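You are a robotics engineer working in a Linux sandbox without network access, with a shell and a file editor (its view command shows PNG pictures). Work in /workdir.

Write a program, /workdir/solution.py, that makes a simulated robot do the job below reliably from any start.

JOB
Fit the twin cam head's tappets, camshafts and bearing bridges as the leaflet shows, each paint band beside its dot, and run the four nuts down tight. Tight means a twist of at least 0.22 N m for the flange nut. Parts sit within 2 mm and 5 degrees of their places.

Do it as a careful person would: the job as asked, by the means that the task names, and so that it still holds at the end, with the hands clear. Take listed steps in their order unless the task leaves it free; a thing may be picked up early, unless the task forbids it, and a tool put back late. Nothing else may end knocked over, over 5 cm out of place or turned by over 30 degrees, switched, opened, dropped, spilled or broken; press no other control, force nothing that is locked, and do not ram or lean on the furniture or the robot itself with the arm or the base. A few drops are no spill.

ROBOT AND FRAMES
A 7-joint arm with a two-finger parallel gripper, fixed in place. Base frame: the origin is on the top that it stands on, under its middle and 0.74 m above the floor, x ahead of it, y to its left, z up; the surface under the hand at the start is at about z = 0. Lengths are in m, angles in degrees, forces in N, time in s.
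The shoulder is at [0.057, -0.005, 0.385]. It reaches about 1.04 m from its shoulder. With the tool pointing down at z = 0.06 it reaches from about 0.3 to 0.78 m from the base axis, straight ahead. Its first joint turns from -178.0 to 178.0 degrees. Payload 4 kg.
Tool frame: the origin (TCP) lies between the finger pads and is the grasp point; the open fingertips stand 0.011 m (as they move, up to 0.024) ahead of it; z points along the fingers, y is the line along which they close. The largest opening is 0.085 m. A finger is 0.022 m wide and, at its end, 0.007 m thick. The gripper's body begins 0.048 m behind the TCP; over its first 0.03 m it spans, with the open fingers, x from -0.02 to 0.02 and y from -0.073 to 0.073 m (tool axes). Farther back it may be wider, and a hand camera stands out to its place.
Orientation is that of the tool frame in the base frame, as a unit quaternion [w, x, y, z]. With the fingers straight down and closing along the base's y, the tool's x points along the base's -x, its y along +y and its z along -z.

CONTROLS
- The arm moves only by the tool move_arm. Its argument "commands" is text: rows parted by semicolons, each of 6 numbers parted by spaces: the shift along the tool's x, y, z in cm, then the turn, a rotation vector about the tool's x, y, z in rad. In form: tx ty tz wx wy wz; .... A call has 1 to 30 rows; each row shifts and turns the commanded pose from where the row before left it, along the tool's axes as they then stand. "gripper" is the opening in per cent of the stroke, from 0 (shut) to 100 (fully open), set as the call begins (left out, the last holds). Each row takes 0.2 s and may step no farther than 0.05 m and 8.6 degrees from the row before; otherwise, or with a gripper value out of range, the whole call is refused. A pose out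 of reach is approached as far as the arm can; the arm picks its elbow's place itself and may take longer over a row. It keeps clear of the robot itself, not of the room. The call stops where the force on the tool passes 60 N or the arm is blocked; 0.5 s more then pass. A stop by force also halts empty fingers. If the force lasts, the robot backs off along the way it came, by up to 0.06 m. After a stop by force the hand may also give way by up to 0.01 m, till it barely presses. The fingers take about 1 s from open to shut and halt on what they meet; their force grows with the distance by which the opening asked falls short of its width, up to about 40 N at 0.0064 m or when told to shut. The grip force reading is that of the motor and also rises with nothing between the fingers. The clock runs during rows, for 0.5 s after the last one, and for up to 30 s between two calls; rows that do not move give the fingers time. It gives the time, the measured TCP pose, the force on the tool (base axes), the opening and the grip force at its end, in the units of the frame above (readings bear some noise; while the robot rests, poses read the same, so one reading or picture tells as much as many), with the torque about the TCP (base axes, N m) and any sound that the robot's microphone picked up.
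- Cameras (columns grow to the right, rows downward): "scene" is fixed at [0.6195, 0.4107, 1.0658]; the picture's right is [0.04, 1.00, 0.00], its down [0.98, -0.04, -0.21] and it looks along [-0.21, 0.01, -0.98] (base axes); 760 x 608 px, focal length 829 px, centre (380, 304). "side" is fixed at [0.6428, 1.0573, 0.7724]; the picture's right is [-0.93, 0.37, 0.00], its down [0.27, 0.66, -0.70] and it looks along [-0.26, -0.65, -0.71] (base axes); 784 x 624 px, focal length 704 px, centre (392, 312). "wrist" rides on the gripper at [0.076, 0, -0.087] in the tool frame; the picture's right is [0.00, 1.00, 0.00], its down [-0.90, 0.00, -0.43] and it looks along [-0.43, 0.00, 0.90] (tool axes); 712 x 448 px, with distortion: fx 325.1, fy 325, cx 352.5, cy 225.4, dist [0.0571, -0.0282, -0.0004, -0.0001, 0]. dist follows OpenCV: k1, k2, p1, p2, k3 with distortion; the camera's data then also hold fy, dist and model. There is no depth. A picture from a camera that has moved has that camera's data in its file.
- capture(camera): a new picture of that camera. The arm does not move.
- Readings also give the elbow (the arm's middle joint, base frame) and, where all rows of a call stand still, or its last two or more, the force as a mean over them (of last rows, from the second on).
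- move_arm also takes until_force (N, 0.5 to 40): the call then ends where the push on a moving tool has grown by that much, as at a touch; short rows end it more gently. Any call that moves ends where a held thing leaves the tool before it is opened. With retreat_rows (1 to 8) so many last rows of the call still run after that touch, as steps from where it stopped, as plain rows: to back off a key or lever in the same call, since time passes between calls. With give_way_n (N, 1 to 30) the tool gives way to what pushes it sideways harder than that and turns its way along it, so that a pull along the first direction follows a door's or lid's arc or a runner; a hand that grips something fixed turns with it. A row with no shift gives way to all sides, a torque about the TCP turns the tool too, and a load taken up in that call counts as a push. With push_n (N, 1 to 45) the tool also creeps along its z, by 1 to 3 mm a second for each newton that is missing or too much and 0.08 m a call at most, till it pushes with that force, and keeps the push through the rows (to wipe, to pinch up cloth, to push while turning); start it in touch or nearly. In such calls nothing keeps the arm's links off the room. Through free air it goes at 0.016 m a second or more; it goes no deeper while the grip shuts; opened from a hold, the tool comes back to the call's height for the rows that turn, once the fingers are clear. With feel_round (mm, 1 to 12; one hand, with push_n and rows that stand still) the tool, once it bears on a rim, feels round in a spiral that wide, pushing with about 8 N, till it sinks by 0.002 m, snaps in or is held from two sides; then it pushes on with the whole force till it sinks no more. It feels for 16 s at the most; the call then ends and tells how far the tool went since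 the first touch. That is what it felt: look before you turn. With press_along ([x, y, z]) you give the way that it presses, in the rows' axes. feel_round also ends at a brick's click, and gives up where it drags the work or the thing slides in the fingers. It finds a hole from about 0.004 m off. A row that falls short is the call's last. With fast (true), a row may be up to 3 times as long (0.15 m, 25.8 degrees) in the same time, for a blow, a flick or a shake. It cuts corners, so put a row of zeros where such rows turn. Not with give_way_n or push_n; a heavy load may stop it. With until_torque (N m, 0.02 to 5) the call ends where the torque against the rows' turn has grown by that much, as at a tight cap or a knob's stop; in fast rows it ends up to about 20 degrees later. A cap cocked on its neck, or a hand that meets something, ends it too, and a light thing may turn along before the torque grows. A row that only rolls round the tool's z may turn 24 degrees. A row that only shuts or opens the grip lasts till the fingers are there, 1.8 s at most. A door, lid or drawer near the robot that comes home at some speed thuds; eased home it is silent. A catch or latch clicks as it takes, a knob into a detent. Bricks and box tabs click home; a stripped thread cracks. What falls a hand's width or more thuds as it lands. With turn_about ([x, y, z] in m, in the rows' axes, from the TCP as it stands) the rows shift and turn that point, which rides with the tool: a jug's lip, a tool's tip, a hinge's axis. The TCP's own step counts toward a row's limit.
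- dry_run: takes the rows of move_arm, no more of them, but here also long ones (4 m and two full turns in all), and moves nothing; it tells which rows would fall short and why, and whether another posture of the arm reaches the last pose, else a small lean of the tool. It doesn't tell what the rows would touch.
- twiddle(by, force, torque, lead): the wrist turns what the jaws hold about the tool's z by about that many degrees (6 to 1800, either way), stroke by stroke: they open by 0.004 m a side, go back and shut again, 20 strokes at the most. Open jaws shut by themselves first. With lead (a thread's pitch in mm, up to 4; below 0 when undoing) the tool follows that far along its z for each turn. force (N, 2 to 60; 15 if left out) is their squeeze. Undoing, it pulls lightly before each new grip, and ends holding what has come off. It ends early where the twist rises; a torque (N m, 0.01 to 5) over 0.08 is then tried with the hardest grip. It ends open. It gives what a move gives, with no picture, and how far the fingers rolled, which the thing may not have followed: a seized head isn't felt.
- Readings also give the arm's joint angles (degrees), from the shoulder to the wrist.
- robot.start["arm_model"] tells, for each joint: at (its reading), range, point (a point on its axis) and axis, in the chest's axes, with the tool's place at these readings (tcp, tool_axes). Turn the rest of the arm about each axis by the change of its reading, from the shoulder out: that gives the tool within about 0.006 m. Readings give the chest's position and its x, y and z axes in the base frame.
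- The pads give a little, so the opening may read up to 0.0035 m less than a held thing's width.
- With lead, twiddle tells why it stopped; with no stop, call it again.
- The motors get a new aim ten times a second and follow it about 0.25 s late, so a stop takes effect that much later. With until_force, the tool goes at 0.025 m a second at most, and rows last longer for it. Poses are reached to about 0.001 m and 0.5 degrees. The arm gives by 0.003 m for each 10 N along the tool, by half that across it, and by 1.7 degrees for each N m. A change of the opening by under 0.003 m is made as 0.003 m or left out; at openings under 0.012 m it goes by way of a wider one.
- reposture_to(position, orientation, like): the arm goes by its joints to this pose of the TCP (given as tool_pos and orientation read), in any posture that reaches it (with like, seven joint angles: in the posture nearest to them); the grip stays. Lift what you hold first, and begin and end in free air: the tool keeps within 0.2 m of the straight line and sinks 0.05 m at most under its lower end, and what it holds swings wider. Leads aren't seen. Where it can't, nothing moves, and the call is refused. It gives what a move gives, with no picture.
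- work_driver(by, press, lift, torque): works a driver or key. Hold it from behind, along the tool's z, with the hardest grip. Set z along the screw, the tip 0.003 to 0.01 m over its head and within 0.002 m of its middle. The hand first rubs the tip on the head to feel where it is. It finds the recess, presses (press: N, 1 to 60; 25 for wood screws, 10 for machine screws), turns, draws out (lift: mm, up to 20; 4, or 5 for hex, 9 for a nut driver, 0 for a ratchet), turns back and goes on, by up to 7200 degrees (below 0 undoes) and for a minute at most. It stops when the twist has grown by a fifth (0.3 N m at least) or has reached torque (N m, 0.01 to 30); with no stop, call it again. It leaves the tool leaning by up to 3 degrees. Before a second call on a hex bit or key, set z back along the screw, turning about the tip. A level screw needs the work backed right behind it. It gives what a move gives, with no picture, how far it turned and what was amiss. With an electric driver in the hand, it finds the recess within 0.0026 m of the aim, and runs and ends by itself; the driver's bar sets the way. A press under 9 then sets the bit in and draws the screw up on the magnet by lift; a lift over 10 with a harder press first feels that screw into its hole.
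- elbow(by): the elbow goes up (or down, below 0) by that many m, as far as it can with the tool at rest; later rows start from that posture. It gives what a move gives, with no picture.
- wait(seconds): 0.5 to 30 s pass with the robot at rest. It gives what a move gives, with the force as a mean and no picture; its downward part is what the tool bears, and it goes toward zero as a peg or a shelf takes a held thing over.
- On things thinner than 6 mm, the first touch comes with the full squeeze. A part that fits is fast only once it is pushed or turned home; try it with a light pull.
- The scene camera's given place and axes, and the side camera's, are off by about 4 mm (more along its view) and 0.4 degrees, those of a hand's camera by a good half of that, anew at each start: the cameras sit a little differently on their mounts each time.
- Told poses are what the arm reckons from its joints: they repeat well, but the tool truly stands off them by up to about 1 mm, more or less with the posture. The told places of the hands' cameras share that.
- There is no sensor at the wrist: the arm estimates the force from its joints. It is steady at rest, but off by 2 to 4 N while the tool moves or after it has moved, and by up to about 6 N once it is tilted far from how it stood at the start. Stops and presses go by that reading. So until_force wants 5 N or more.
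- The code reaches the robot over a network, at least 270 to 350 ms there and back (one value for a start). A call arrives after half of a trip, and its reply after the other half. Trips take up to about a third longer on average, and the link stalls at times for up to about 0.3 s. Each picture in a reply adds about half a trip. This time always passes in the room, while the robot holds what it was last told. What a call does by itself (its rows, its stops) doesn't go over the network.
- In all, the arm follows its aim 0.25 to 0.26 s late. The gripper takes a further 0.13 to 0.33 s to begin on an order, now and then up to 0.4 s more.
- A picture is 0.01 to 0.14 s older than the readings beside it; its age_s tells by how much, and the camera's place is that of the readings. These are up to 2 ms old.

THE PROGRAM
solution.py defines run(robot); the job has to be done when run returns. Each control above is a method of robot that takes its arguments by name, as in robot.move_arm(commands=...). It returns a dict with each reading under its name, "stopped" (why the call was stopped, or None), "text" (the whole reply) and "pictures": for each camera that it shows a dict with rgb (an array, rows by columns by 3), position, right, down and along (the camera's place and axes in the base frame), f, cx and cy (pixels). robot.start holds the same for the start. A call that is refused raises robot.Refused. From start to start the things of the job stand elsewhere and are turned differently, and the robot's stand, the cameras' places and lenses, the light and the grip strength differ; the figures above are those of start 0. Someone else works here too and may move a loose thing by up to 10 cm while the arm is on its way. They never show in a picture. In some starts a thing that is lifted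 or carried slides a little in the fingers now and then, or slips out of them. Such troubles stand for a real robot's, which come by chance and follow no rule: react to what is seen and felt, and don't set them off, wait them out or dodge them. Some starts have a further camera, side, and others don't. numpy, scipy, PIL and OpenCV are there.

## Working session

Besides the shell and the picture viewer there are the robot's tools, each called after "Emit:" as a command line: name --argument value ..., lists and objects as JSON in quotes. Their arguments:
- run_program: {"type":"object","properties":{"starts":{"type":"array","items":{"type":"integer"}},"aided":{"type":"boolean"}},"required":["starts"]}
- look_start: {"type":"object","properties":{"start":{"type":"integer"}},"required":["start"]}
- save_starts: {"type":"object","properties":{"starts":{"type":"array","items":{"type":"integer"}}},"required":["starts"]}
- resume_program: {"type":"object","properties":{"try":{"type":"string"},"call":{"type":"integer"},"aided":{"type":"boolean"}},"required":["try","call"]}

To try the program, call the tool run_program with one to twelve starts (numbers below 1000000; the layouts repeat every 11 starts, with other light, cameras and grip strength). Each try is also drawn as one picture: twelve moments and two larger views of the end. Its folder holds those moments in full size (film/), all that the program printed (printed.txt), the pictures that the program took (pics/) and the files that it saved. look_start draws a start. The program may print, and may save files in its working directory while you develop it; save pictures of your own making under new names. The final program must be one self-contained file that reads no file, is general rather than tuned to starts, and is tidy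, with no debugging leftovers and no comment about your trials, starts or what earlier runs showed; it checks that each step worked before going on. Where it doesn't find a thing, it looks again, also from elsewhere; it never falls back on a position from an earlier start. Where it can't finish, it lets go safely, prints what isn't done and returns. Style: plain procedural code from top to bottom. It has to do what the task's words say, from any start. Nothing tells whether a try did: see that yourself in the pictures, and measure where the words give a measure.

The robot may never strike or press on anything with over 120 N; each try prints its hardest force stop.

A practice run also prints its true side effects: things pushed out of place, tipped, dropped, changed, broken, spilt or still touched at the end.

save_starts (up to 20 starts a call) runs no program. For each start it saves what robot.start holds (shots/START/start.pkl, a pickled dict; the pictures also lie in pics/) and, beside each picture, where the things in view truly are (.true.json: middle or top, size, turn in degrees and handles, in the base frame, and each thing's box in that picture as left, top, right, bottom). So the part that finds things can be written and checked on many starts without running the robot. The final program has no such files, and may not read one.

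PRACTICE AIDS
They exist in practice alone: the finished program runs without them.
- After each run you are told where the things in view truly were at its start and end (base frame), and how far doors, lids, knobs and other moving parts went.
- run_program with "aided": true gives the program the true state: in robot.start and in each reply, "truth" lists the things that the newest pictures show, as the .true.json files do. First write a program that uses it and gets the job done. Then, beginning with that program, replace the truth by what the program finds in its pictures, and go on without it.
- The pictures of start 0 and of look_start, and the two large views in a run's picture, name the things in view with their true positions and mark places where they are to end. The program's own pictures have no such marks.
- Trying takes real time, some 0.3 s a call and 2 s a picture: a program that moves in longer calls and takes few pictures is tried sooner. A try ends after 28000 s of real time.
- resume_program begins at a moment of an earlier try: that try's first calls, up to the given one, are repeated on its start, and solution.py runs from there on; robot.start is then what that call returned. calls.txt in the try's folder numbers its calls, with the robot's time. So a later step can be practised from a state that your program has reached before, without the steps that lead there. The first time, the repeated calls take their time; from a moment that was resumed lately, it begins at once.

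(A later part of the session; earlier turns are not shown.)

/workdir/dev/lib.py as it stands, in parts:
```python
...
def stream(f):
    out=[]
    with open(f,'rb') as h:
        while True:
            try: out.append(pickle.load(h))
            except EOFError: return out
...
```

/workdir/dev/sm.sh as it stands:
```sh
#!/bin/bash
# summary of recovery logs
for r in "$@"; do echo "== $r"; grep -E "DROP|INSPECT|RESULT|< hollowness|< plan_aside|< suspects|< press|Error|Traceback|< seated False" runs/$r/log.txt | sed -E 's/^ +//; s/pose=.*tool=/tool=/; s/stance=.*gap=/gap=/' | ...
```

```bash
cd /workdir; W=190 dev/sm.sh 021_start0 021_start4 021_start9 | grep -v hollowness
```

```text
== 021_start0
DROP inlet tappet [330.6 363.6 170. ]
< press  -0.007342
< suspects  [[799.7 -65.6  15. ] [825.5   2.8  15. ] [456.4 339.6  77. ]]
INSPECT inlet tappet #69 got False truth [333.  43.  17.] y96 tilt0
INSPECT inlet tappet #82 got False truth [333.  43.  17.] y96 tilt0
INSPECT inlet tappet #95 got False truth [447. 346.  72.] y121 tilt118
< suspects  [[568.1 819.4  12. ] [ 168.6 -246.6   16. ] [103.8  47.9  12. ]]
INSPECT inlet tappet #122 got False truth [447. 346.  72.] y121 tilt118
INSPECT inlet tappet #127 got False truth [333.  43.  17.] y96 tilt0
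INSPECT inlet tappet #132 got False truth [327.  92.  17.] y96 tilt0
RESULT inlet tappet True left 2 of 4
DROP inlet camshaft [375.4 491.  170. ]
< suspects  [[388.3 483.9  70. ] [390.1 479.8  52.7] [388.3 484.4  83.3]]
INSPECT inlet camshaft #203 got [389.1 483.7  65.8] tilt15 truth [390. 491.  64.] y78 tilt15
< plan_aside  {price=2.176 tool=<[391.1 491.3  73.2] y77.2 l[0.3 2. ]> width=0.02 rank=0 miss=0 gap=0.032 rest=<[303.  673.8  32. ] y89.2>}
INSPECT inlet camshaft #231 got [302.5 673.8  35. ] tilt4 truth [302. 682.  32.] y89 tilt0
RESULT inlet camshaft True left 0 of 1
INSPECT exhaust camshaft #315 got [359.2 675.3  33.3] tilt16 truth [358. 683.  32.] y89 tilt11
INSPECT exhaust camshaft #383 got [359.1 674.3  33.1] tilt12 truth [358. 682.  32.] y89 tilt8
INSPECT exhaust camshaft #419 got [359.2 674.2  33. ] tilt16 truth [358. 682.  32.] y89 tilt8
INSPECT exhaust camshaft #487 got [359.3 675.2  33.1] tilt40 truth [358. 683.  32.] y89 tilt32
< plan_aside  {price=5.556 tool=<[362.4 681.   41.4] y83.7 l[28.8 20.9]> width=0.02 rank=0 miss=0 gap=0.032 rest=<[359.7 672.8  32. ] y90.5>}
INSPECT exhaust camshaft #522 got [359.2 675.2  33.2] tilt48 truth [358. 683.  32.] y89 tilt34
< plan_aside  {price=6.801 tool=<[362.4 674.3  43.2] y-97.5 l[-38.6 -19.5]> width=0.02 rank=0 miss=0 gap=0.032 rest=<[359.7 672.8  32. ] y90.5>}
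INSPECT exhaust camshaft #549 got [359.2 673.2  33.3] tilt48 truth [358. 681.  32.] y89 tilt27
< plan_aside  {price=7.582 tool=<[366.2 670.2  46.5] y84.2 l[18.5 28.5]> width=0.02 rank=0 miss=0 gap=0.032 rest=<[359.7 672.8  32. ] y90.5>}
INSPECT exhaust camshaft #582 got [359.1 673.2  33.4] tilt0 truth [358. 681.  32.] y89 tilt4
INSPECT exhaust camshaft #648 got [359.  671.6  33.1] tilt16 truth [358. 680.  32.] y89 tilt11
INSPECT exhaust camshaft #716 got [359.1 672.   33.3] tilt4 truth [358. 680.  32.] y89 tilt4
INSPECT exhaust camshaft #783 got [359.1 672.5  33.3] tilt44 truth [358. 681.  32.] y89 tilt54
< plan_aside  {price=5.678 tool=<[355.6 678.3  41.4] y95.7 l[ 28.4 -25.1]> width=0.02 rank=0 miss=0 gap=0.032 rest=<[359.7 672.8  32. ] y90.5>}
INSPECT exhaust camshaft #818 got [359.1 672.7  33. ] tilt44 truth [358. 681.  32.] y89 tilt56
< plan_aside  {price=5.293 tool=<[354.9 676.3  39.3] y-81.4 l[-26.3  35.4]> width=0.02 rank=0 miss=0 gap=0.032 rest=<[359.7 672.8  32. ] y90.5>}
INSPECT exhaust camshaft #853 got [359.4 672.7  32.8] tilt44 truth [358. 681.  32.] y89 tilt56
< plan_aside  {price=9.032 tool=<[355.1 665.5  42.3] y98.0 l[ 37.7 -26. ]> width=0.02 rank=0 miss=0 gap=0.032 rest=<[359.7 672.8  32. ] y90.5>}
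INSPECT exhaust camshaft #906 got [359.5 672.5  32.8] tilt44 truth [359. 681.  32.] y89 tilt56
< plan_aside  {price=9.308 tool=<[351.5 675.9  51. ] y-86.5 l[-19.2  24.5]> width=0.02 rank=0 miss=0 gap=0.032 rest=<[359.7 672.8  32. ] y90.5>}
INSPECT exhaust camshaft #951 got [359.5 671.8  33. ] tilt32 truth [359. 680.  32.] y89 tilt24
RESULT exhaust camshaft False left 1 of 1
INSPECT bridge #1000 got [399.1 634.   14. ] tilt0 truth [398. 635.  14.] y-1 tilt0
INSPECT bridge #1036 got [399.1 634.   14. ] tilt0 truth [398. 635.  14.] y-1 tilt0
DROP bridge [327.9 382.1 170. ]
< suspects  [[312.6 506.4  15.8] [313.3 508.6  16.2] [845.9 664.1   7. ]]
INSPECT bridge #1076 got [312.6 506.2  15.8] tilt173 truth [311. 507.  15.] y-1 tilt174
< plan_aside  {price=53.67 tool=<[312.5 504.2  33.6] y-90.6 l[-6.5  0.1]> width=0.016 rank=2 miss=0 gap=0.028 rest=<[501.8 -55.9   0. ] y-150.0 tilt180 to30>}
INSPECT bridge #1104 got [502.1 -56.6   9. ] tilt180 truth 
< plan_aside  {price=36.43 tool=<[491.4 -62.8  26. ] y30.1 l[50. -0.]> width=0.016 rank=1 miss=0 gap=0.028 rest=<[494.  -60.4  56. ] y30.0 tilt90 to-150>}
INSPECT bridge #1132 got [502.3 -56.9  56. ] tilt90 truth [502. -56.  56.] y120 tilt90
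< plan_aside  {price=9.499 tool=<[487.6 -65.4  63.7] y30.0 l[50.  0.]> width=0.016 rank=0 miss=0 gap=0.028 rest=<[501.8 -80.9  18.5] y0.0>}
INSPECT bridge #1159 got [503.8 -80.9   9. ] tilt0 truth [503. -79.   9.] y90 tilt0
< press  0.0002999
RESULT bridge True left 1 of 2
RESULT bridge True left 0 of 1
DROP nut [365.2 242.1 170. ]
INSPECT nut #1254 got [380.2 261.9   4. ] tilt0 truth [431. 154.  15.] y96 tilt0
< plan_aside  None
INSPECT nut #1282 got [380.2 261.7   4. ] tilt0 truth [431. 154.  15.] y96 tilt0
< plan_aside  None
INSPECT nut #1310 got [380.3 261.8   4. ] tilt0 truth [431. 154.  15.] y96 tilt0
RESULT nut True left 3 of 4
DROP nut [414.9 142.6 170. ]
INSPECT nut #1370 got [380.2 261.9   4. ] tilt0 truth [311. 276. 116.] y163 tilt0
INSPECT nut #1383 got [459.  119.3   9. ] tilt0 truth [458. 121.   9.] y106 tilt0
INSPECT nut #1419 got [380.3 261.8   4. ] tilt0 truth [311. 276. 116.] y163 tilt0
INSPECT nut #1432 got [458.9 119.3   9. ] tilt0 truth [458. 121.   9.] y106 tilt0
INSPECT nut #1468 got [380.3 261.8   4. ] tilt0 truth [311. 276. 116.] y163 tilt0
INSPECT nut #1481 got [458.8 119.5   9. ] tilt0 truth [458. 121.   9.] y106 tilt0
RESULT nut True left 2 of 3
== 021_start4
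DROP inlet tappet [515.9 304.8 170. ]
< suspects  [[524.1 346.4  20. ] [ 280.4 -287.1   15. ] [497.7 923.3  13. ]]
INSPECT inlet tappet #65 got [523.6 346.4  19. ] tilt90 truth [524. 346.  19.] y166 tilt90
< plan_aside  {price=27 tool=<[523.6 346.4  32.6] y-15.0 tilt180 to120> width=0.024 rank=1 miss=0 gap=0.036 rest=<[499.2 177.5  14. ] y0.0 tilt90 to0>}
INSPECT inlet tappet #91 got [486.2 172.5  14. ] tilt90 truth [486. 174.  14.] y90 tilt90
< plan_aside  {price=9.267 tool=<[497.3 172.5  27.2] y0.0 l[-40.   0.]> width=0.028 rank=0 miss=0.1745 gap=0.04 rest=<[486.1 175.7  26.1] y-120.0 tilt10 to-120>}
INSPECT inlet tappet #118 got [488.8 178.3  12. ] tilt0 truth [489. 178.  12.] y-18 tilt0
RESULT inlet tappet True left 3 of 4
DROP inlet camshaft [178. 298. 170.]
INSPECT inlet camshaft #256 got False truth [176. 291.  58.] y-171 tilt34
< suspects  [[182.2 292.4  60.7] [639.6 300.9  36. ] [676.5 294.7  35. ]]
INSPECT inlet camshaft #269 got [182.7 292.8  60.5] tilt25 truth [176. 291.  58.] y-171 tilt34
< plan_aside  {price=3.395 tool=<[175.4 290.7  73.1] y-170.4 l[ 1.9 -4. ]> width=0.02 rank=0 miss=0 gap=0.032 rest=<[ 20.8 281.5  32. ] y-171.8>}
INSPECT inlet camshaft #317 got [ 19.8 281.2  35. ] tilt4 truth [ 13. 279.  32.] y-172 tilt13
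< press  -0.004846
< suspects  [[360.8 326.5  89. ] [359.5 325.4  92.6] [532.7 401.7  25. ]]
INSPECT inlet camshaft #503 got [360.3 326.5  87. ] tilt36 truth [359. 318.  86.] y-100 tilt40
< plan_aside  {price=3.885 tool=<[362.6 318.  100.2] y-100.0 l[ -0. -16.]> width=0.02 rank=0 miss=0 gap=0.032 rest=<[ 20.8 281.5  32. ] y-171.8>}
INSPECT inlet camshaft #566 got [ 20.3 281.   35. ] tilt0 truth [ 14. 280.  32.] y-172 tilt9
RESULT inlet camshaft True left 0 of 1
RESULT exhaust camshaft True left 0 of 1
DROP bridge [209.4 409.  170. ]
< suspects  [[215.3 379.2   8.7] [ 364.2 -278.8   11. ] [ 200.9 -261.4    8.3]]
INSPECT bridge #758 got [215.1 379.2   8. ] tilt90 truth [215. 379.   8.] y172 tilt90
< plan_aside  {price=55.71 tool=<[205.9 334.1  28.4] y78.5 tilt180 to4> width=0.018 rank=2 miss=0 gap=0.03 rest=<[482.7 172.2   8. ] y0.0 tilt90 to-90>}
< suspects  [[189.9 261.3   8.8] [ 31.1 789.6  14.6] [ 393.7 -282.     6. ]]
INSPECT bridge #797 got [190.3 261.3   8. ] tilt90 truth [191. 261.   8.] y-122 tilt90
< plan_aside  {price=36.43 tool=<[189.  270.5  26.8] y98.0 l[-40.  -0.]> width=0.018 rank=1 miss=0 gap=0.03 rest=<[190.6 435.5  56. ] y-150.0 tilt90 to30>}
INSPECT bridge #825 got False truth [183. 432.  56.] y-60 tilt90
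< suspects  [[206.8 913.4  10.6] [263.5 917.    9.6] [490.6 911.7   9.9]]
INSPECT bridge #854 got False truth [183. 432.  56.] y-60 tilt90
INSPECT bridge #867 got False truth [183. 432.  56.] y-60 tilt90
INSPECT bridge #880 got False truth [183. 432.  56.] y-60 tilt90
< suspects  [[-298.6  126.8   16.8] [317.9 229.9  79.1] [-289.4  185.6   14.2]]
INSPECT bridge #899 got False truth [ 41. 415.  14.] y98 tilt0
INSPECT bridge #900 got False truth [183. 432.  56.] y-60 tilt90
INSPECT bridge #905 got False truth [ 41. 415.  14.] y98 tilt0
< press  7.873e-05
RESULT bridge True left 0 of 2
< suspects  [[ 219.5 -257.8    7.7] [ 439.7 -253.1    8.8] [ 253.7 -260.9    9.8]]
INSPECT bridge #953 got False truth [183. 432.  56.] y-60 tilt90
INSPECT bridge #958 got False truth [351. 432.  95.] y-100 tilt0
INSPECT bridge #963 got False truth [183. 432.  56.] y-60 tilt90
< suspects  [[215.3 690.3  11. ] [315.9 405.6  84. ] [-149.1  678.1    6. ]]
INSPECT bridge #991 got False truth [183. 432.  56.] y-60 tilt90
INSPECT bridge #992 got False truth [351. 432.  95.] y-100 tilt0
INSPECT bridge #1005 got False truth [183. 432.  56.] y-60 tilt90
RESULT bridge False left 0 of 1
DROP nut [463.2 407.2 170. ]
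< suspects  [[471.  410.8   4. ]]
INSPECT nut #1060 got [471.3 410.4   4. ] tilt180 truth [605. 388.  15.] y-178 tilt0
< plan_aside  {price=41.11 tool=<[475.6 408.9  27.4] y-20.0 l[-20.   0.]> width=0.0174 rank=1 miss=0.1745 gap=0.0294 rest=<[484.4 159.3  11.1] y-120.0 tilt110 to60>}
< suspects  [[471.6 411.    5. ]]
INSPECT nut #1105 got [471.7 410.8   4. ] tilt180 truth [605. 388.  15.] y-178 tilt0
< plan_aside  {price=40.5 tool=<[482.  402.2  25.2] y140.0 l[50. -0.]> width=0.0174 rank=1 miss=0.1745 gap=0.0294 rest=<[486.4 156.    6.6] y180.0 tilt110 to0>}
INSPECT nut #1133 got [481.8 157.8   8.1] tilt100 truth [605. 388.  15.] y-178 tilt0
< plan_aside  {price=18.63 tool=<[486.9 157.6  27.9] y-1.9 l[-10.   0.]> width=0.0174 rank=0 miss=0.6981 gap=0.0294 rest=<[483.9 158.2  13.5] y60.0 tilt40 to60>}
INSPECT nut #1158 got [479.2 151.9   4. ] tilt0 truth [605. 388.  15.] y-178 tilt0
RESULT nut True left 3 of 4
DROP nut [575.5 393.  170. ]
INSPECT nut #1229 got [579.5 394.2   9. ] tilt0 truth [580. 394.   9.] y178 tilt0
RESULT nut True left 2 of 3
== 021_start9
DROP inlet tappet [481.6 -83.2 170. ]
< suspects  [[454.4 -81.7  12.5] [725.1 587.   12. ] [854.6 454.1  11. ]]
INSPECT inlet tappet #65 got [455.  -81.5  12. ] tilt0 truth [455. -82.  12.] y156 tilt0
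< press  -0.0003687
RESULT inlet tappet True left 3 of 4
DROP inlet camshaft [243. 159. 170.]
INSPECT inlet camshaft #144 got [241.7 143.5  35.2] tilt112 truth [237. 148.  34.] y132 tilt64
< plan_aside  {price=41.73 tool=<[239.2 145.5  49.5] y133.1 l[20.2 -2. ]> width=0.02 rank=1.5 miss=0 gap=0.032 rest=<[202. 178.  32.] y139.1 tilt90 to-131>}
INSPECT inlet camshaft #696 got [241.8 143.8  34.9] tilt112 truth [237. 148.  34.] y132 tilt64
< plan_aside  {price=42.72 tool=<[242.1 137.9  52.2] y-45.7 l[-30.2  12.4]> width=0.02 rank=1.333 miss=0 gap=0.032 rest=<[202. 178.  32.] y139.1 tilt80 to-131>}
INSPECT inlet camshaft #1139 got [242.1 144.7  34.7] tilt112 truth [237. 149.  34.] y134 tilt53
< plan_aside  {price=43.54 tool=<[238.2 137.4  54.3] y139.4 l[ 39.8 -23.5]> width=0.02 rank=1.167 miss=0 gap=0.032 rest=<[202. 178.  32.] y139.1 tilt70 to-131>}
INSPECT inlet camshaft #1465 got [201.  178.5  38. ] tilt12 truth [196. 183.  32.] y139 tilt11
< suspects  [[456.9  -3.8  97.1] [455.1  -4.5 104.9] [ 706.9 -279.6   60. ]]
INSPECT inlet camshaft #1556 got [457.   -3.8  99.3] tilt20 truth [464.  -4.  98.] y1 tilt11
< suspects  [[456.8  -3.9  97.8] [458.7  -1.3 109.5] [ 628.6 -273.5   22. ]]
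INSPECT inlet camshaft #1593 got [457.   -4.   99.4] tilt16 truth [464.  -4.  98.] y1 tilt11
RESULT inlet camshaft True left 0 of 1
RESULT exhaust camshaft True left 0 of 1
DROP bridge [340.6  66.6 170. ]
< suspects  [[390.  120.3   8.4] [383.1 115.5   7.4] [397.2 124.4   7.8]]
INSPECT bridge #1684 got [389.5 119.9   8. ] tilt90 truth [389. 119.   8.] y157 tilt90
< plan_aside  {price=36.43 tool=<[397.5 124.6  26.8] y30.5 l[-40.  -0.]> width=0.018 rank=1 miss=0 gap=0.03 rest=<[457.4 190.4  56. ] y0.0 tilt90 to180>}
INSPECT bridge #1712 got False truth [466. 191.  56.] y90 tilt90
< suspects  [[241.7 -57.1  10. ] [520.9 573.3  18. ] [384.4 341.2   9. ]]
INSPECT bridge #1741 got [238.3 -67.4  12.1] tilt119 truth [316. 251.  14.] y49 tilt0
< plan_aside  None
< suspects  [[553.2 568.6  18. ] [252.7 -70.3   7. ] [512.3 578.2  17. ]]
INSPECT bridge #1770 got False truth [466. 191.  56.] y90 tilt90
INSPECT bridge #1783 got [240.4 -65.8   8. ] tilt90 truth [316. 251.  14.] y49 tilt0
< plan_aside  None
< suspects  [[-29.6 406.   21.3] [456.7 -16.1 100.8] [418.3  34.   73.1]]
INSPECT bridge #1810 got False truth [316. 251.  14.] y49 tilt0
INSPECT bridge #1821 got False truth [466. 191.  56.] y90 tilt90
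INSPECT bridge #1831 got [429.   34.2  73.6] tilt12 truth [466. 191.  56.] y90 tilt90
< plan_aside  None
< suspects  [[239.5 -57.5   6. ] [569.4  -2.9  79.3] [478.9  -7.8 106.4]]
INSPECT bridge #1860 got [237.5 -68.   14.3] tilt122 truth [316. 251.  14.] y49 tilt0
< press  0.0002458
RESULT bridge True left 1 of 2
< plan_aside  None
< suspects  [[-36.9 413.   21.8] [572.5 555.   17. ] [524.5 577.3  20. ]]
INSPECT bridge #1910 got False truth [466. 191.  56.] y90 tilt90
INSPECT bridge #1921 got False truth [466. 191.  56.] y90 tilt90
INSPECT bridge #1934 got False truth [466. 191.  56.] y90 tilt90
< suspects  [[-136.3  268.2   15. ] [ 389.3 -454.5   17. ] [237.5 -68.4  11.9]]
INSPECT bridge #1953 got False truth [364. -16.  95.] y4 tilt0
INSPECT bridge #1958 got False truth [364. -16.  95.] y4 tilt0
INSPECT bridge #1971 got False truth [364. -16.  95.] y4 tilt0
RESULT bridge False left 0 of 1
DROP nut [438.4 -80.  170. ]
< suspects  [[434.5 -91.3   4.8]]
INSPECT nut #2026 got [433.5 -88.8   7.8] tilt83 truth [ 690. -159.   15.] y144 tilt0
< plan_aside  None
< suspects  [[434.6 -91.2   5. ]]
INSPECT nut #2055 got [433.4 -89.    7.8] tilt82 truth [ 690. -159.   15.] y144 tilt0
< plan_aside  None
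< suspects  [[435.3 -91.4   5.9]]
INSPECT nut #2084 got [433.3 -90.8   8.1] tilt100 truth [ 690. -159.   15.] y144 tilt0
RESULT nut True left 3 of 4
DROP nut [ 703.  -171.8  170. ]
INSPECT nut #2143 got [ 714.5 -166.2    9. ] tilt0 truth [ 714. -166.    9.] y158 tilt0
RESULT nut True left 1 of 3
```

```bash
cd /workdir && n=$(grep -n "RESULT inlet camshaft" runs/021_start0/log.txt | cut -d: -f1); sed -n "$n,+75p" runs/021_start0/log.txt | cut -c1-250 | grep -v " dry " | grep -v "pic wrist" | head -60
```

```text
RESULT inlet camshaft True left 0 of 1
> fit_part exhaust camshaft <[  0. -28.  86.] y0.0>
  < plan_for  {grip=<[5.5 0.  4.8] y0.0 l[6. 0.]> take=<[358.9 672.7  32. ] y89.4> put=<[  0. -28.  86.] y0.0>}
  > pick {exhaust camshaft <[358.9 672.7  32. ] y89.4> n186 s0.99 m0.59 d[-0.4  2.8 -0. ] [ 0.  -0.   1.4]} {grip=<[5.5 0.  4.8] y0.0 l[6. 0.]> take=<[358.9 672.7  32. ] y89.4> put=<[  0. -28.  86.] y0.0>}
    #252 t593.8 1r <[413.6 396.7 133. ] y10.7 l[ 2.9 -0.2]> e[-0.   0.1  0. ] F[ 2.2  1.5 -2.3] T0.01 g27.9/0 j7 -31 gap=0.028 
    #253 t597.4 13r <[358.3 678.2 169.6] y89.1 l[ 5.9 -0. ]> e[-0.7  0.  -0.4] F[ 1.  -0.7 -1.6] T0.04 g27.6/0 j7 22  
    < fit pick {exhaust camshaft <[359.2 672.4  32.3] y89.1> n174 s0.93 m0.57 d[-0.3 -0.2  0.3] [-0.   0.  -0.4]}
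    #255 t599.6 4r <[359.4 677.5  84.1] y88.9 l[5.8 0.1]> e[ 0.2 -0.4 -0.7] F[ 1.1  0.4 -1.5] T-0.12 g27.6/0 j7 22  
    < fit pick {exhaust camshaft <[359.  672.5  33.2] y89.2> n308 s0.87 m0.55 d[0.1 0.2 1.2] [-0.   0.   0.1]}
    #257 t603.5 12r <[359.8 678.8  36.8] y88.9 l[ 5.9 -0. ]> e[ 0.7  0.8 -0. ] F[ 0.7  0.8 -1.2] T0.07 g27.6/0 j7 22 until_force=7 
    < lower_to  -1.555e-05
    #258 t605.1 1r <[359.  678.9  37.1] y89.4 l[ 5.9 -0. ]> e[-0.1  0.9  0.3] F[-1.   0.8 -1.2] T-0.03 g19.6/40 j7 23 gap=0 
  < pick  True
  > insert {grip=<[5.5 0.  4.8] y0.0 l[6. 0.]> take=<[358.9 672.7  32. ] y89.4> put=<[  0. -28.  86.] y0.0>}
    #259 t609.3 16r <[422.2 341.8 169.4] y10.9 l[5.9 0. ]> e[-0.1  0.3 -0.6] F[ 0.4  1.1 -6.9] T-0.01 g19.6/40 j7 -28  
    < fit measure_held {exhaust camshaft <[414.8 340.5 164.2] y10.8> n49 s0.98 m0.64 d[-0.8  0.5  0.2] [0.  0.1 0. ]}
    < fit track_head {head <[410.5 367.4   0. ] y10.9> n86 s0.85 m0.64 d[-0.3 -0.2 -0. ] [ 0. -0.  0.]}
    #261 t611.4 3r <[423.7 341.1 121. ] y11.0 l[ 5.9 -0.1]> e[0.7 0.2 0.2] F[ 0.7  0.1 -6.8] T0.06 g19.6/40 j7 -27  
    < fit track_head {head <[410.6 367.7   0. ] y10.9> n74 s0.75 m0.69 d[ 0.1  0.3 -0. ] [ 0.  0. -0.]}
    #263 t613.4 3r <[423.3 341.7 109.4] y11.0 l[ 5.9 -0.1]> e[ 0.2  0.5 -0.4] F[ 0.7  0.2 -7.2] T0.05 g19.6/40 j7 -27 until_force=8 
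    < lower_to  -0.0004094
    #264 t614.9 5r <[424.7 342.3 108.3] y11.0 l[ 6.1 -0. ]> e[ 1.6  1.1 17.6] F[ 3.   0.8 -5.8] T0.06 g19.6/40 j7 -27 until_force=8 stopped in row 3: the force on the tool changed by as much as was asked; the commanded pose now lies on the ro
    < lower_to  0.01755
    #265 t617.0 5r <[427.2 343.1 103.2] y11.2 l[7.2 0.1]> e[ 4.1  1.9 12.5] F[ 1.6  0.2 -3.8] T0.02 g19.6/40 j7 -27 until_force=18 stopped in row 5: the force on the tool changed by as much as was asked; the commanded pose now lies on the ro
    < lower_to  0.01245
    #266 t634.5 2r <[427.3 342.4 102.2] y12.5 l[7.5 0.4]> e[ 4.2  1.2 -1. ] F[2.2 4.5 1.8] T-0.46 g19.6/40 j7 -26 push_n=10 feel_round=3 press_along=[-0.1049 -0.0008337 0.9945] the tool went since the first touch: [-0.0001, -0.0006, -0.0006]
    < feel_in  0.01145
    #267 t636.9 4r <[422.7 340.1 167.7] y11.8 l[ 5.6 -0.1]> e[-0.4 -1.1 -2.3] F[ 1.1  1.9 -7.5] T-0.05 g19.6/39 j7 -27  
    < fit measure_held {exhaust camshaft <[414.5 339.2 162.9] y11.6> n20 s0.38 m0.54 d[-0.8  0.2  0.1] [-0. -0.  0.]}
    < fit measure_held {exhaust camshaft <[415.3 339.2 164.2] y11.6> n26 s0.52 m0.56 d[ 0.  -0.   1.5] [-0. -0. -0.]}
    < fit track_head {head <[410.2 366.7   0. ] y11.0> n83 s0.84 m0.64 d[-0.6 -0.8 -0. ] [ 0.  -0.   0.1]}
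    #269 t639.8 3r <[422.4 339.7 120.7] y11.3 l[ 5.6 -0.1]> e[-0.3 -0.5 -0.1] F[-1.   1.7 -6. ] T0.01 g19.6/40 j7 -27  
    < fit track_head {head <[410.4 366.7   0. ] y11.0> n67 s0.69 m0.68 d[ 0.2 -0.1 -0. ] [ 0.  0. -0.]}
    #271 t641.8 3r <[422.8 340.7 109.1] y11.3 l[ 6.  -0.2]> e[-0.1  0.5 -0.7] F[ 1.2  0.8 -5.9] T0.05 g19.6/40 j7 -27 until_force=8 
    < lower_to  -0.0007265
    #272 t643.5 5r <[423.  341.5 105.1] y11.4 l[ 6.4 -0.1]> e[ 0.1  1.3 14.3] F[ 1.3  2.3 -4.5] T0.07 g19.6/40 j7 -27 until_force=8 stopped in row 4: the force on the tool changed by as much as was asked; the commanded pose now lies on the ro
    < lower_to  0.01434
    #273 t645.5 4r <[426.8 342.6 102.2] y11.6 l[6.9 0.2]> e[ 3.9  2.4 11.4] F[ 2.9  2.7 -4.4] T0.01 g19.6/40 j7 -27 until_force=18 stopped in row 4: the force on the tool changed by as much as was asked; the commanded pose now lies on the ro
    < lower_to  0.01144
    #274 t662.8 2r <[427.6 341.2 100.6] y13.0 l[ 6.7 -0.1]> e[ 4.7  1.  -1.6] F[-2.1 -2.5  2.6] T-0.35 g19.2/40 j7 -26 push_n=10 feel_round=3 press_along=[-0.1049 -0.0008337 0.9945] the tool went since the first touch: [0.0005, -0.0018, -0.0013]
    < feel_in  0.009838
    #275 t664.4 4r <[424.4 340.5 167.4] y11.8 l[6.4 0.1]> e[ 1.5  0.3 -2.6] F[ 0.8  0.6 -5.8] T0.00 g19.2/40 j7 -28  
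    < fit measure_held {exhaust camshaft <[416.8 339.6 162.5] y11.8> n25 s0.48 m0.47 d[-0.7  0.4  0. ] [0. 0. 0.]}
    < fit measure_held {exhaust camshaft <[417.5 339.6 163.4] y11.8> n25 s0.51 m0.48 d[-0.   0.4  1. ] [0. 0. 0.]}
    < fit track_head {head <[410.  365.5   0. ] y11.1> n77 s0.75 m0.60 d[-0.6 -1.2 -0. ] [ 0.  -0.   0.1]}
    #277 t666.7 3r <[422.3 338.9 120.6] y11.4 l[5.9 0.3]> e[-0.3 -0.1 -0.2] F[ 0.6  1.7 -6.7] T0.03 g19.2/40 j7 -27  
    < fit track_head {head <[409.8 365.4  -0. ] y11.1> n56 s0.57 m0.63 d[-0.3 -0.1 -0. ] [-0. -0.  0.]}
    < fit track_head {head <[409.5 364.9  -0. ] y11.7> n65 s0.66 m0.64 d[-0.6 -0.4 -0. ] [ 0.  -0.   0.6]}
    #279 t668.7 3r <[422.4 338.8 110.2] y12.0 l[5.9 0.3]> e[-0.   0.2  0.4] F[ 1.4  1.6 -6.4] T0.04 g19.2/40 j7 -26 until_force=8 
    < lower_to  0.0003873
    #280 t670.6 5r <[424.8 340.  102.6] y12.0 l[6.2 0.4]> e[ 2.4  1.4 11.9] F[ 1.5  2.1 -3.3] T-0.05 g19.2/40 j7 -26 until_force=8 stopped in row 5: the force on the tool changed by as much as was asked; the commanded pose now lies on the ro
    < lower_to  0.01185
    #281 t672.1 3r <[426.6 340.6 100.4] y12.1 l[6.7 0.6]> e[4.2 2.  9.7] F[ 2.9  2.3 11.9] T0.17 g19.2/40 j7 -26 until_force=18 
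    < lower_to  0.009651
    #282 t689.1 2r <[425.2 340.7 100.6] y12.3 l[ 6.9 -1.2]> e[2.8 2.1 9.9] F[4.4 0.6 3.7] T0.02 g19.2/40 j7 -28 push_n=10 feel_round=3 press_along=[-0.1049 -0.0008337 0.9945] the tool went since the first touch: [-0.0017, 0.0001, 0.0004]
    < feel_in  0.009851
  < insert  False
  > set_down <[359.  678.9  37.1] y89.4 l[ 5.9 -0. ]>
    #283 t693.0 14r <[359.6 679.7 165.5] y88.9 l[5.6 0.8]> e[ 0.6  0.8 -4.5] F[ 0.7  0.8 -7.1] T-0.02 g19.2/39 j7 22  
    #284 t699.6 29r <[357.7 678.9  51.9] y88.7 l[5.5 0.9]> e[-1.3  0.  -5.1] F[ 1.3  1.  -6.4] T0.06 g19.2/40 j7 22 until_force=14 
```

```bash
cd /workdir && W=170 dev/sm.sh 021_start2 | grep -v hollowness | head -70; grep -c " dry " runs/021_start2/log.txt; grep " dry " runs/021_start2/log.txt | sed -E 's/^ *#[0-9]+ dry//; s/[0-9]+/N/g' | sort | uniq -c | sort -rn | head -5
```

```text
== 021_start2
DROP inlet tappet [429.1 267.8 170. ]
< press  0.01719
< suspects  [[185.7 914.4  14. ] [403.7 268.7  76.6] [535.8 917.6  16.9]]
INSPECT inlet tappet #71 got False truth [413. 272.  70.] y137 tilt56
INSPECT inlet tappet #84 got False truth [413. 272.  70.] y137 tilt56
INSPECT inlet tappet #97 got False truth [413. 272.  70.] y137 tilt56
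< suspects  [[-279.8  124.9   17. ] [641.6 -96.4  15. ] [438.7 257.3  79.7]]
INSPECT inlet tappet #116 got False truth [413. 272.  70.] y137 tilt56
INSPECT inlet tappet #121 got False truth [639. 258.  17.] y-167 tilt0
INSPECT inlet tappet #122 got False truth [413. 272.  70.] y137 tilt56
INSPECT inlet tappet #189 got [639.9 256.9  17. ] tilt0 truth [639. 257.  17.] y-167 tilt0
INSPECT inlet tappet #256 got [639.4 256.5  17. ] tilt0 truth [639. 257.  17.] y-167 tilt0
INSPECT inlet tappet #323 got [688.6 267.9  17. ] tilt0 truth [688. 268.  17.] y-167 tilt0
INSPECT inlet tappet #390 got [687.7 268.   17. ] tilt0 truth [687. 268.  17.] y-166 tilt0
INSPECT inlet tappet #457 got [737.  279.6  17. ] tilt0 truth [736. 280.  17.] y-167 tilt0
INSPECT inlet tappet #524 got [736.7 281.   17. ] tilt0 truth [736. 281.  17.] y-166 tilt0
INSPECT inlet tappet #591 got [736.8 281.   17. ] tilt0 truth [736. 281.  17.] y-167 tilt0
INSPECT inlet tappet #658 got [736.9 280.8  17. ] tilt0 truth [736. 281.  17.] y-167 tilt0
INSPECT inlet tappet #725 got [639.9 256.5  17. ] tilt0 truth [639. 257.  17.] y-167 tilt0
INSPECT inlet tappet #792 got [640.9 257.2  17. ] tilt0 truth [640. 257.  17.] y-168 tilt0
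INSPECT inlet tappet #859 got [687.3 267.6  17. ] tilt0 truth [686. 268.  17.] y-166 tilt0
INSPECT inlet tappet #926 got [687.6 267.4  17. ] tilt0 truth [687. 268.  17.] y-167 tilt0
INSPECT inlet tappet #993 got [687.7 268.6  17. ] tilt0 truth [687. 269.  17.] y-167 tilt0
RESULT inlet tappet False left 3 of 4
< plan_aside  {price=7.809 tool=<[ 37.3 271.2  51. ] y172.2 l[-0. 20.]> width=0.02 rank=0 miss=0 gap=0.032 rest=<[ 44.  263.1  32. ] y172.2>}
INSPECT inlet camshaft #2061 got [ 43.  263.4  36. ] tilt12 truth [ 35. 265.  32.] y172 tilt1
< plan_aside  {price=8.937 tool=<[ 39.  274.8  53.2] y-7.8 l[  0. -32.]> width=0.02 rank=0 miss=0 gap=0.032 rest=<[ 44.  263.1  32. ] y172.2>}
INSPECT inlet camshaft #3493 got [ 44.  263.1  35. ] tilt4 truth [ 36. 264.  32.] y172 tilt11
< plan_aside  {price=8.018 tool=<[ 37.2 272.4  53.5] y172.2 l[-0. 24.]> width=0.02 rank=0 miss=0 gap=0.032 rest=<[ 44.  263.1  32. ] y172.2>}
INSPECT inlet camshaft #4669 got [ 44.  263.1  36. ] tilt0 truth [ 36. 264.  32.] y172 tilt16
INSPECT inlet camshaft #5226 got [ 44.  263.1  35. ] tilt4 truth [ 36. 264.  32.] y172 tilt11
< plan_aside  {price=8.018 tool=<[ 37.2 272.4  53.5] y172.0 l[-0. 24.]> width=0.02 rank=0 miss=0 gap=0.032 rest=<[ 44.  263.1  32. ] y172.2>}
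INSPECT inlet camshaft #6228 got [ 44.  262.6  35. ] tilt4 truth [ 36. 264.  32.] y172 tilt14
< plan_aside  {price=6.637 tool=<[ 32.1 271.6  51.2] y172.2 l[-0. 24.]> width=0.02 rank=0 miss=0 gap=0.032 rest=<[ 44.  263.1  32. ] y172.2>}
INSPECT inlet camshaft #7016 got [ 45.  262.6  36. ] tilt4 truth [ 37. 264.  32.] y172 tilt19
DROP inlet camshaft [223.8 284.4 170. ]
< suspects  [[210.8 171.1  19.2] [213.1 172.4  32.3]]
INSPECT inlet camshaft #7627 got [210.7 171.5  19.6] tilt4 truth [203. 174.  19.] y166 tilt28
< plan_aside  None
< suspects  [[211.  171.1  19. ] [214.  172.5  34.9]]
INSPECT inlet camshaft #7656 got [210.8 171.6  19.8] tilt4 truth [203. 174.  19.] y166 tilt28
< plan_aside  None
< suspects  [[211.1 171.1  19. ] [213.7 172.6  33.7]]
INSPECT inlet camshaft #7685 got [210.8 171.6  20. ] tilt2 truth [203. 174.  19.] y166 tilt28
< plan_aside  None
< suspects  [[211.1 171.2  19.1] [213.6 172.4  33.1]]
INSPECT inlet camshaft #7714 got [210.8 171.6  20.1] tilt4 truth [203. 174.  19.] y166 tilt28
< plan_aside  None
< suspects  [[210.9 170.9  18.9] [213.1 172.2  32. ] [608.6 265.2  70. ]]
INSPECT inlet camshaft #7743 got [210.8 171.6  19.9] tilt2 truth [203. 174.  19.] y166 tilt28
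< plan_aside  None
< suspects  [[211.  171.   19.2] [213.5 172.4  33. ]]
INSPECT inlet camshaft #7772 got [210.8 171.7  19.6] tilt2 truth [203. 174.  19.] y166 tilt28
< plan_aside  None
< suspects  [[210.6 173.1  22. ] [213.3 172.5  32.7]]
INSPECT inlet camshaft #7801 got [210.8 171.6  19.8] tilt4 truth [203. 174.  19.] y166 tilt28
< plan_aside  None
< suspects  [[211.  170.9  18.9] [213.8 172.5  34.6]]
INSPECT inlet camshaft #7830 got [210.9 171.6  19.7] tilt2 truth [203. 174.  19.] y166 tilt28
RESULT inlet camshaft False left 1 of 1
INSPECT exhaust camshaft #7866 got [ 51.4 318.5  34. ] tilt4 truth [ 43. 320.  32.] y172 tilt2
RESULT exhaust camshaft True left 0 of 1
DROP bridge [333.3 311.6 170. ]
< suspects  [[324.3 306.7  71.3] [ 291.8 -279.1    6. ] [ 385.  -286.5    6. ]]
INSPECT bridge #7939 got [324.1 307.1  71. ] tilt0 truth [323. 307.  71.] y79 tilt0
< plan_aside  {price=4.333 tool=<[329.  306.2  88.9] y169.2 tilt180 to66> width=0.016 rank=0 miss=0 gap=0.023 rest=<[168.7 462.2  18. ] y0.0>}
INSPECT bridge #7965 got [167.7 461.2   9. ] tilt0 truth [167. 461.   9.] y-90 tilt0
< press  0.0001221
RESULT bridge True left 1 of 2
4621
   3332  would fall short: row N (row N: the arm would meet the robot's body; short by N.N m and 
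    325  would fall short: row N (row N: the arm would meet the robot's body; short by N.N m and N
    301  would fall short: row N, N (row N: the arm would meet the robot's body; short by N.N m a
    245  would fall short: row N, N, N (row N: joint N at its end (N is at the shoulder); short by 
    147  would fall short: row N, N, N, N (row N: joint N at its end (N is at the shoulder); short 
```

```bash
cd /workdir && n=$(grep -n "RESULT inlet tappet" runs/021_start2/log.txt | cut -d: -f1); sed -n "$n,+50p" runs/021_start2/log.txt | cut -c1-200 | grep -v "pic wrist" | head -44; python3 - <<'E'
exec(open('/workdir/dev/lib.py').read())
R=stream('/workdir/runs/021_start2/replies.pkl')
for n in (1020,1021,1022,1023,1024,1025,1030,1040): print(n,R[n][0],R[n][2].get('joint angles'),R[n][2]['text'][:600] if R[n][0]=='dry_run' else '')
E
grep -A12 "inlet camshaft <" runs/017_start24/log.txt | cut -c1-200 | head -24
```

```text
RESULT inlet tappet False left 3 of 4
> survey [(array([0.6, 0.3, 0. ]), 0.33, ['inlet tappet', 'exhaust tappet', 'nut'], np.float64(1.0401146792792666)) (array([0.3, 0.3, 0. ]), 0.44, [], np.float64(0.6993238339822483)) (array([0. , 0.3,
  #994 t2834.7 1r <[679.1 271.6  66.8] y158.2 l[0.1 0.1]> e[-0.  -0.2  0. ] F[ 0.1 -0.6 -0.8] T-0.05 g85.1/0 j7 115 gap=0.0852 
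  #995 t2838.2 13r <[649.4 326.7 253.7] y87.9 l[ 0.  -0.2]> e[0.3 0.4 0.8] F[-0.5  0.6 -0.7] T-0.11 g85.1/0 j7 47  
  < parts_in  [{inlet tappet <[687.7 268.5  29. ] y-0.0> n48 s1.00 m0.86 d[-0.4  0.6  0. ] [-0. -0. -0.]} {inlet tappet <[640.2 256.7  29. ] y0.0> n48 s1.00 m0.86 d[-0.3  0.1  0. ] [-0. -0.  0.]} {inl
  < parts_in  [{exhaust tappet <[675.4 321.8  29. ] y-0.0> n48 s1.00 m0.65 d[ 0.3 -0.1  0. ] [ 0. -0. -0.]} {exhaust tappet <[724.1 333.2  29. ] y0.0> n47 s0.98 m0.64 d[-0.2  0.   0. ] [ 0. -0.  0.]} 
  < parts_in  [{nut <[712.  386.5  19. ] y42.9> n82 s0.98 m0.69 d[ 0.  -0.5  0. ] [0.  0.  0.9]} {nut <[565.3 352.4  19. ] y41.3> n81 s0.99 m0.68 d[0.6 0.1 0. ] [-0.  -0.  -0.7]} {nut <[662.9 375.4  1
  #997 t2842.1 10r <[343.8 349.9 358.9] y88.1 l[ 0.  -0.2]> e[-0.7 -0.4 -0.3] F[-0.3  0.2  0.6] T-0.19 g84.8/0 j7 18  
  #999 t2845.6 10r <[ 41.4 348.1 251.5] y88.1 l[ 0.  -0.2]> e[-0.  -1.  -1.3] F[ 0.4  0.8 -0.9] T0.02 g84.8/0 j7 -30  
  < parts_in  [{inlet camshaft <[ 43.6 262.4  32. ] y167.6> n161 s0.86 m0.47 d[-0.2  3.8 -0. ] [-0.  -0.  -2.4]}]
  < parts_in  [{exhaust camshaft <[ 51.6 319.1  32. ] y170.6> n166 s0.88 m0.49 d[ 0.1  1.9 -0. ] [ 0.  -0.   0.6]}]
  < parts_in  [{bridge <[ 99.4 386.6  23. ] y172.2> n108 s1.00 m0.86 d[0.2 0.3 0. ] [0.  0.  0.1]} {bridge <[ 94.8 352.8  23. ] y172.2> n108 s1.00 m0.86 d[-0.1 -0.1  0. ] [0.  0.  0.1]}]
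  #1001 t2851.7 20r <[ 37.5 330.5 251.9] y-116.7 l[-0.1 -0.1]> e[ 0.9 -0.  -0.9] F[1.2 0.1 1.2] T-0.16 g85.1/0 j7 90  
  < parts_in  [{inlet camshaft <[ 44.2 263.2  32. ] y172.2> n184 s0.98 m0.56 d[ 0.1 -0.9 -0. ] [-0.   0.   0.2]}]
  < parts_in  [{exhaust camshaft <[ 52.  319.1  32. ] y172.5> n183 s0.97 m0.55 d[-0.4 -1.3 -0. ] [ 0.  -0.   0.5]}]
  < parts_in  [{bridge <[ 95.  353.2  23. ] y-7.8> n108 s1.00 m0.86 d[ 0. -0.  0.] [ 0.  -0.  -0.4]} {bridge <[ 99.6 387.   23. ] y-7.9> n108 s1.00 m0.84 d[-0.2 -0.1  0. ] [ 0. -0.  0.]}]
  #1004 t2863.1 42r <[341.7 273.7 357.5] y-92.1 l[-0.2  0.2]> e[ 0.  -0.1 -1.6] F[ 0.9 -0.2 -1.9] T-0.18 g84.8/0 j7 -141  
  #1006 t2866.6 10r <[647.9 306.9 251.3] y-91.9 l[-0.1 -0.1]> e[-0.5  0.2 -1.5] F[-0.2  0.3  0.1] T0.01 g84.8/0 j7 -123  
  < parts_in  [{inlet tappet <[736.5 280.2  29. ] y0.0> n48 s1.00 m0.76 d[0.  0.2 0. ] [ 0. -0.  0.]} {inlet tappet <[687.5 268.4  29. ] y0.0> n48 s1.00 m0.74 d[-0.1 -0.3  0. ] [ 0. -0.  0.]} {inlet t
  < parts_in  [{exhaust tappet <[675.4 321.7  29. ] y-0.0> n48 s1.00 m0.64 d[-0.1  0.1  0. ] [ 0. -0. -0.]} {exhaust tappet <[626.8 310.4  29. ] y-0.0> n48 s1.00 m0.63 d[ 0.2 -0.   0. ] [ 0. -0. -0.]}
  < parts_in  [{nut <[712.  386.8  19. ] y42.5> n80 s1.00 m0.75 d[-0.2 -0.2  0. ] [0.  0.  0.5]} {nut <[663.2 375.6  19. ] y43.2> n81 s1.00 m0.74 d[-0.6 -0.5  0. ] [0.  0.  1.2]} {nut <[565.4 353.1  1
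< survey  [pic996 pic998 pic1000 pic1002]
> fit_part inlet camshaft <[ 0. 28. 86.] y0.0>
  #1009 dry would fall short: row 3 (row 3: the arm would meet the robot's body; short by 0.086 m and 
  #1011 dry would fall short: row 3 (row 3: the arm would meet the robot's body; short by 0.085 m and 
  #1013 dry would fall short: row 3 (row 3: the arm would meet the robot's body; short by 0.082 m and 
  #1015 dry would fall short: row 3 (row 3: the arm would meet the robot's body; short by 0.087 m and 
  #1017 dry would fall short: row 3 (row 3: the arm would meet the robot's body; short by 0.082 m and 
  #1019 dry would fall short: row 3 (row 3: the arm would meet the robot's body; short by 0.086 m and 
  #1021 dry would fall short: row 3 (row 3: the arm would meet the robot's body; short by 0.083 m and 
  #1023 dry would fall short: row 3 (row 3: the arm would meet the robot's body; short by 0.079 m and 
  #1025 dry would fall short: row 3 (row 3: the arm would meet the robot's body; short by 0.086 m and 
  #1027 dry would fall short: row 5 (row 5: the arm would meet the robot's body; short by 0.086 m and 
  #1029 dry would fall short: row 3 (row 3: the arm would meet the robot's body; short by 0.079 m and 
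  #1031 dry would fall short: row 3 (row 3: the arm would meet the robot's body; short by 0.088 m and 
  #1033 dry would fall short: row 3 (row 3: the arm would meet the robot's body; short by 0.08 m and 0
  #1035 dry would fall short: row 3 (row 3: the arm would meet the robot's body; short by 0.083 m and 
  #1037 dry would fall short: row 3 (row 3: the arm would meet the robot's body; short by 0.08 m and 0
  #1039 dry would fall short: row 3 (row 3: the arm would meet the robot's body; short by 0.086 m and 
  #1041 dry would fall short: row 3 (row 3: the arm would meet the robot's body; short by 0.084 m and 
  #1043 dry would fall short: row 5 (row 5: the arm would meet the robot's body; short by 0.085 m and 
  #1045 dry would fall short: row 5 (row 5: the arm would meet the robot's body; short by 0.084 m and 
  #1047 dry would fall short: row 3 (row 3: the arm would meet the robot's body; short by 0.077 m and 
  #1049 dry would fall short: row 5 (row 5: the arm would meet the robot's body; short by 0.087 m and 
1020 dry_run None every row is in reach
1021 dry_run None would fall short: row 3 (row 3: the arm would meet the robot's body; short by 0.083 m and 0.0 degrees; no clear posture reaches the last pose from here; it does with the tool turned by [-30.0, 4.0, 1.0] degrees about the base axes)
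1022 dry_run None every row is in reach
1023 dry_run None would fall short: row 3 (row 3: the arm would meet the robot's body; short by 0.079 m and 0.0 degrees; no clear posture reaches the last pose from here; it does with the tool turned by [-24.0, -18.0, 2.0] degrees about the base axes)
1024 dry_run None every row is in reach
1025 dry_run None would fall short: row 3 (row 3: the arm would meet the robot's body; short by 0.086 m and 0.0 degrees; no clear posture reaches the last pose from here)
1030 dry_run None every row is in reach
1040 dry_run None every row is in reach
  < parts_in  [{inlet camshaft <[ 43.3 263.8  32. ] y167.5> n163 s0.87 m0.49 d[-0.1  3.2 -0. ] [-0.  -0.  -2.5]}]
  < parts_in  [{exhaust camshaft <[ 51.7 319.9  32. ] y171.8> n160 s0.85 m0.58 d[-0.5  2.  -0. ] [-0.   0.   1.8]}]
  < parts_in  [{bridge <[ 99.8 387.7  23. ] y171.8> n108 s1.00 m0.88 d[0.4 0.2 0. ] [0.  0.  0.2]} {bridge <[ 95. 354.  23.] y-8.1> n108 s1.00 m0.87 d[-0.  -0.1  0. ] [-0.  -0.   0.3]}]
< survey  None
> survey [642.  315.6   6. ] [inlet tappet exhaust tappet nut]
  #13 t29.1 17r <[642.4 326.7 252.2] y90.8 l[-0.2  0.1]> e[ 0.5  0.9 -0.7] F[-1.6  0.4  2. ] T-0.02 g85.3/0 j7 58  
  #14 pic wrist settle[-0.1  0.4 -0.3] e[ 0.2  0.2 -0.2]
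  < parts_in  [{inlet tappet <[638.6 258.1  29. ] y-0.0> n48 s1.00 m0.86 d[ 0.3 -0.1  0. ] [-0.  0. -0.]} {inlet tappet <[590.  246.7  29. ] y0.0> n48 s1.00 m0.85 d[-0.3  0.3  0. ] [-0.  0.  0.]} {inl
  < parts_in  [{exhaust tappet <[723.4 334.1  29. ] y-0.0> n48 s1.00 m0.68 d[-0.   0.2 -0. ] [ 0.  0. -0.]} {exhaust tappet <[674.8 322.9  29. ] y-0.0> n48 s1.00 m0.64 d[0.3 0.  0. ] [-0.  0. -0.]} {e
  < parts_in  [{nut <[711.5 387.4  19. ] y43.2> n79 s0.94 m0.71 d[-0.2 -0.   0. ] [0.  0.  1.2]} {nut <[564.9 353.5  19. ] y42.4> n79 s0.95 m0.69 d[ 0.3 -0.2  0. ] [ 0.  -0.   0.4]} {nut <[662.5 376.4
< survey  None
> fit_part inlet tappet <[-75.  28.  70.] y0.0>
  #15 t32.0 1r <[642.3 327.  252.1] y90.8 l[-0.2  0. ]> e[0.2 0.2 0.1] F[-1.9  0.   2.1] T0.02 g36.9/0 j7 58 gap=0.0370 
--
> fit_part inlet camshaft <[ 0. 28. 86.] y0.0>
  #159 dry would fall short: row 2 (row 2: the arm would meet the robot's body; short by 0.032 m and 
  #161 dry would fall short: row 2 (row 2: the arm would meet the robot's body; short by 0.034 m and 
  #163 dry would fall short: row 2 (row 2: the arm would meet the robot's body; short by 0.024 m and 
  #165 dry would fall short: row 2 (row 2: the arm would meet the robot's body; short by 0.03 m and 0
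  #167 dry would fall short: row 4 (row 4: the arm would meet the robot's body; short by 0.032 m and 
  #169 dry would fall short: row 2 (row 2: the arm would meet the robot's body; short by 0.025 m and 
  #171 dry would fall short: row 2 (row 2: the arm would meet the robot's body; short by 0.021 m and 
  #173 dry would fall short: row 2 (row 2: the arm would meet the robot's body; short by 0.037 m and 
  #175 dry would fall short: row 2 (row 2: the arm would meet the robot's body; short by 0.036 m and 
```

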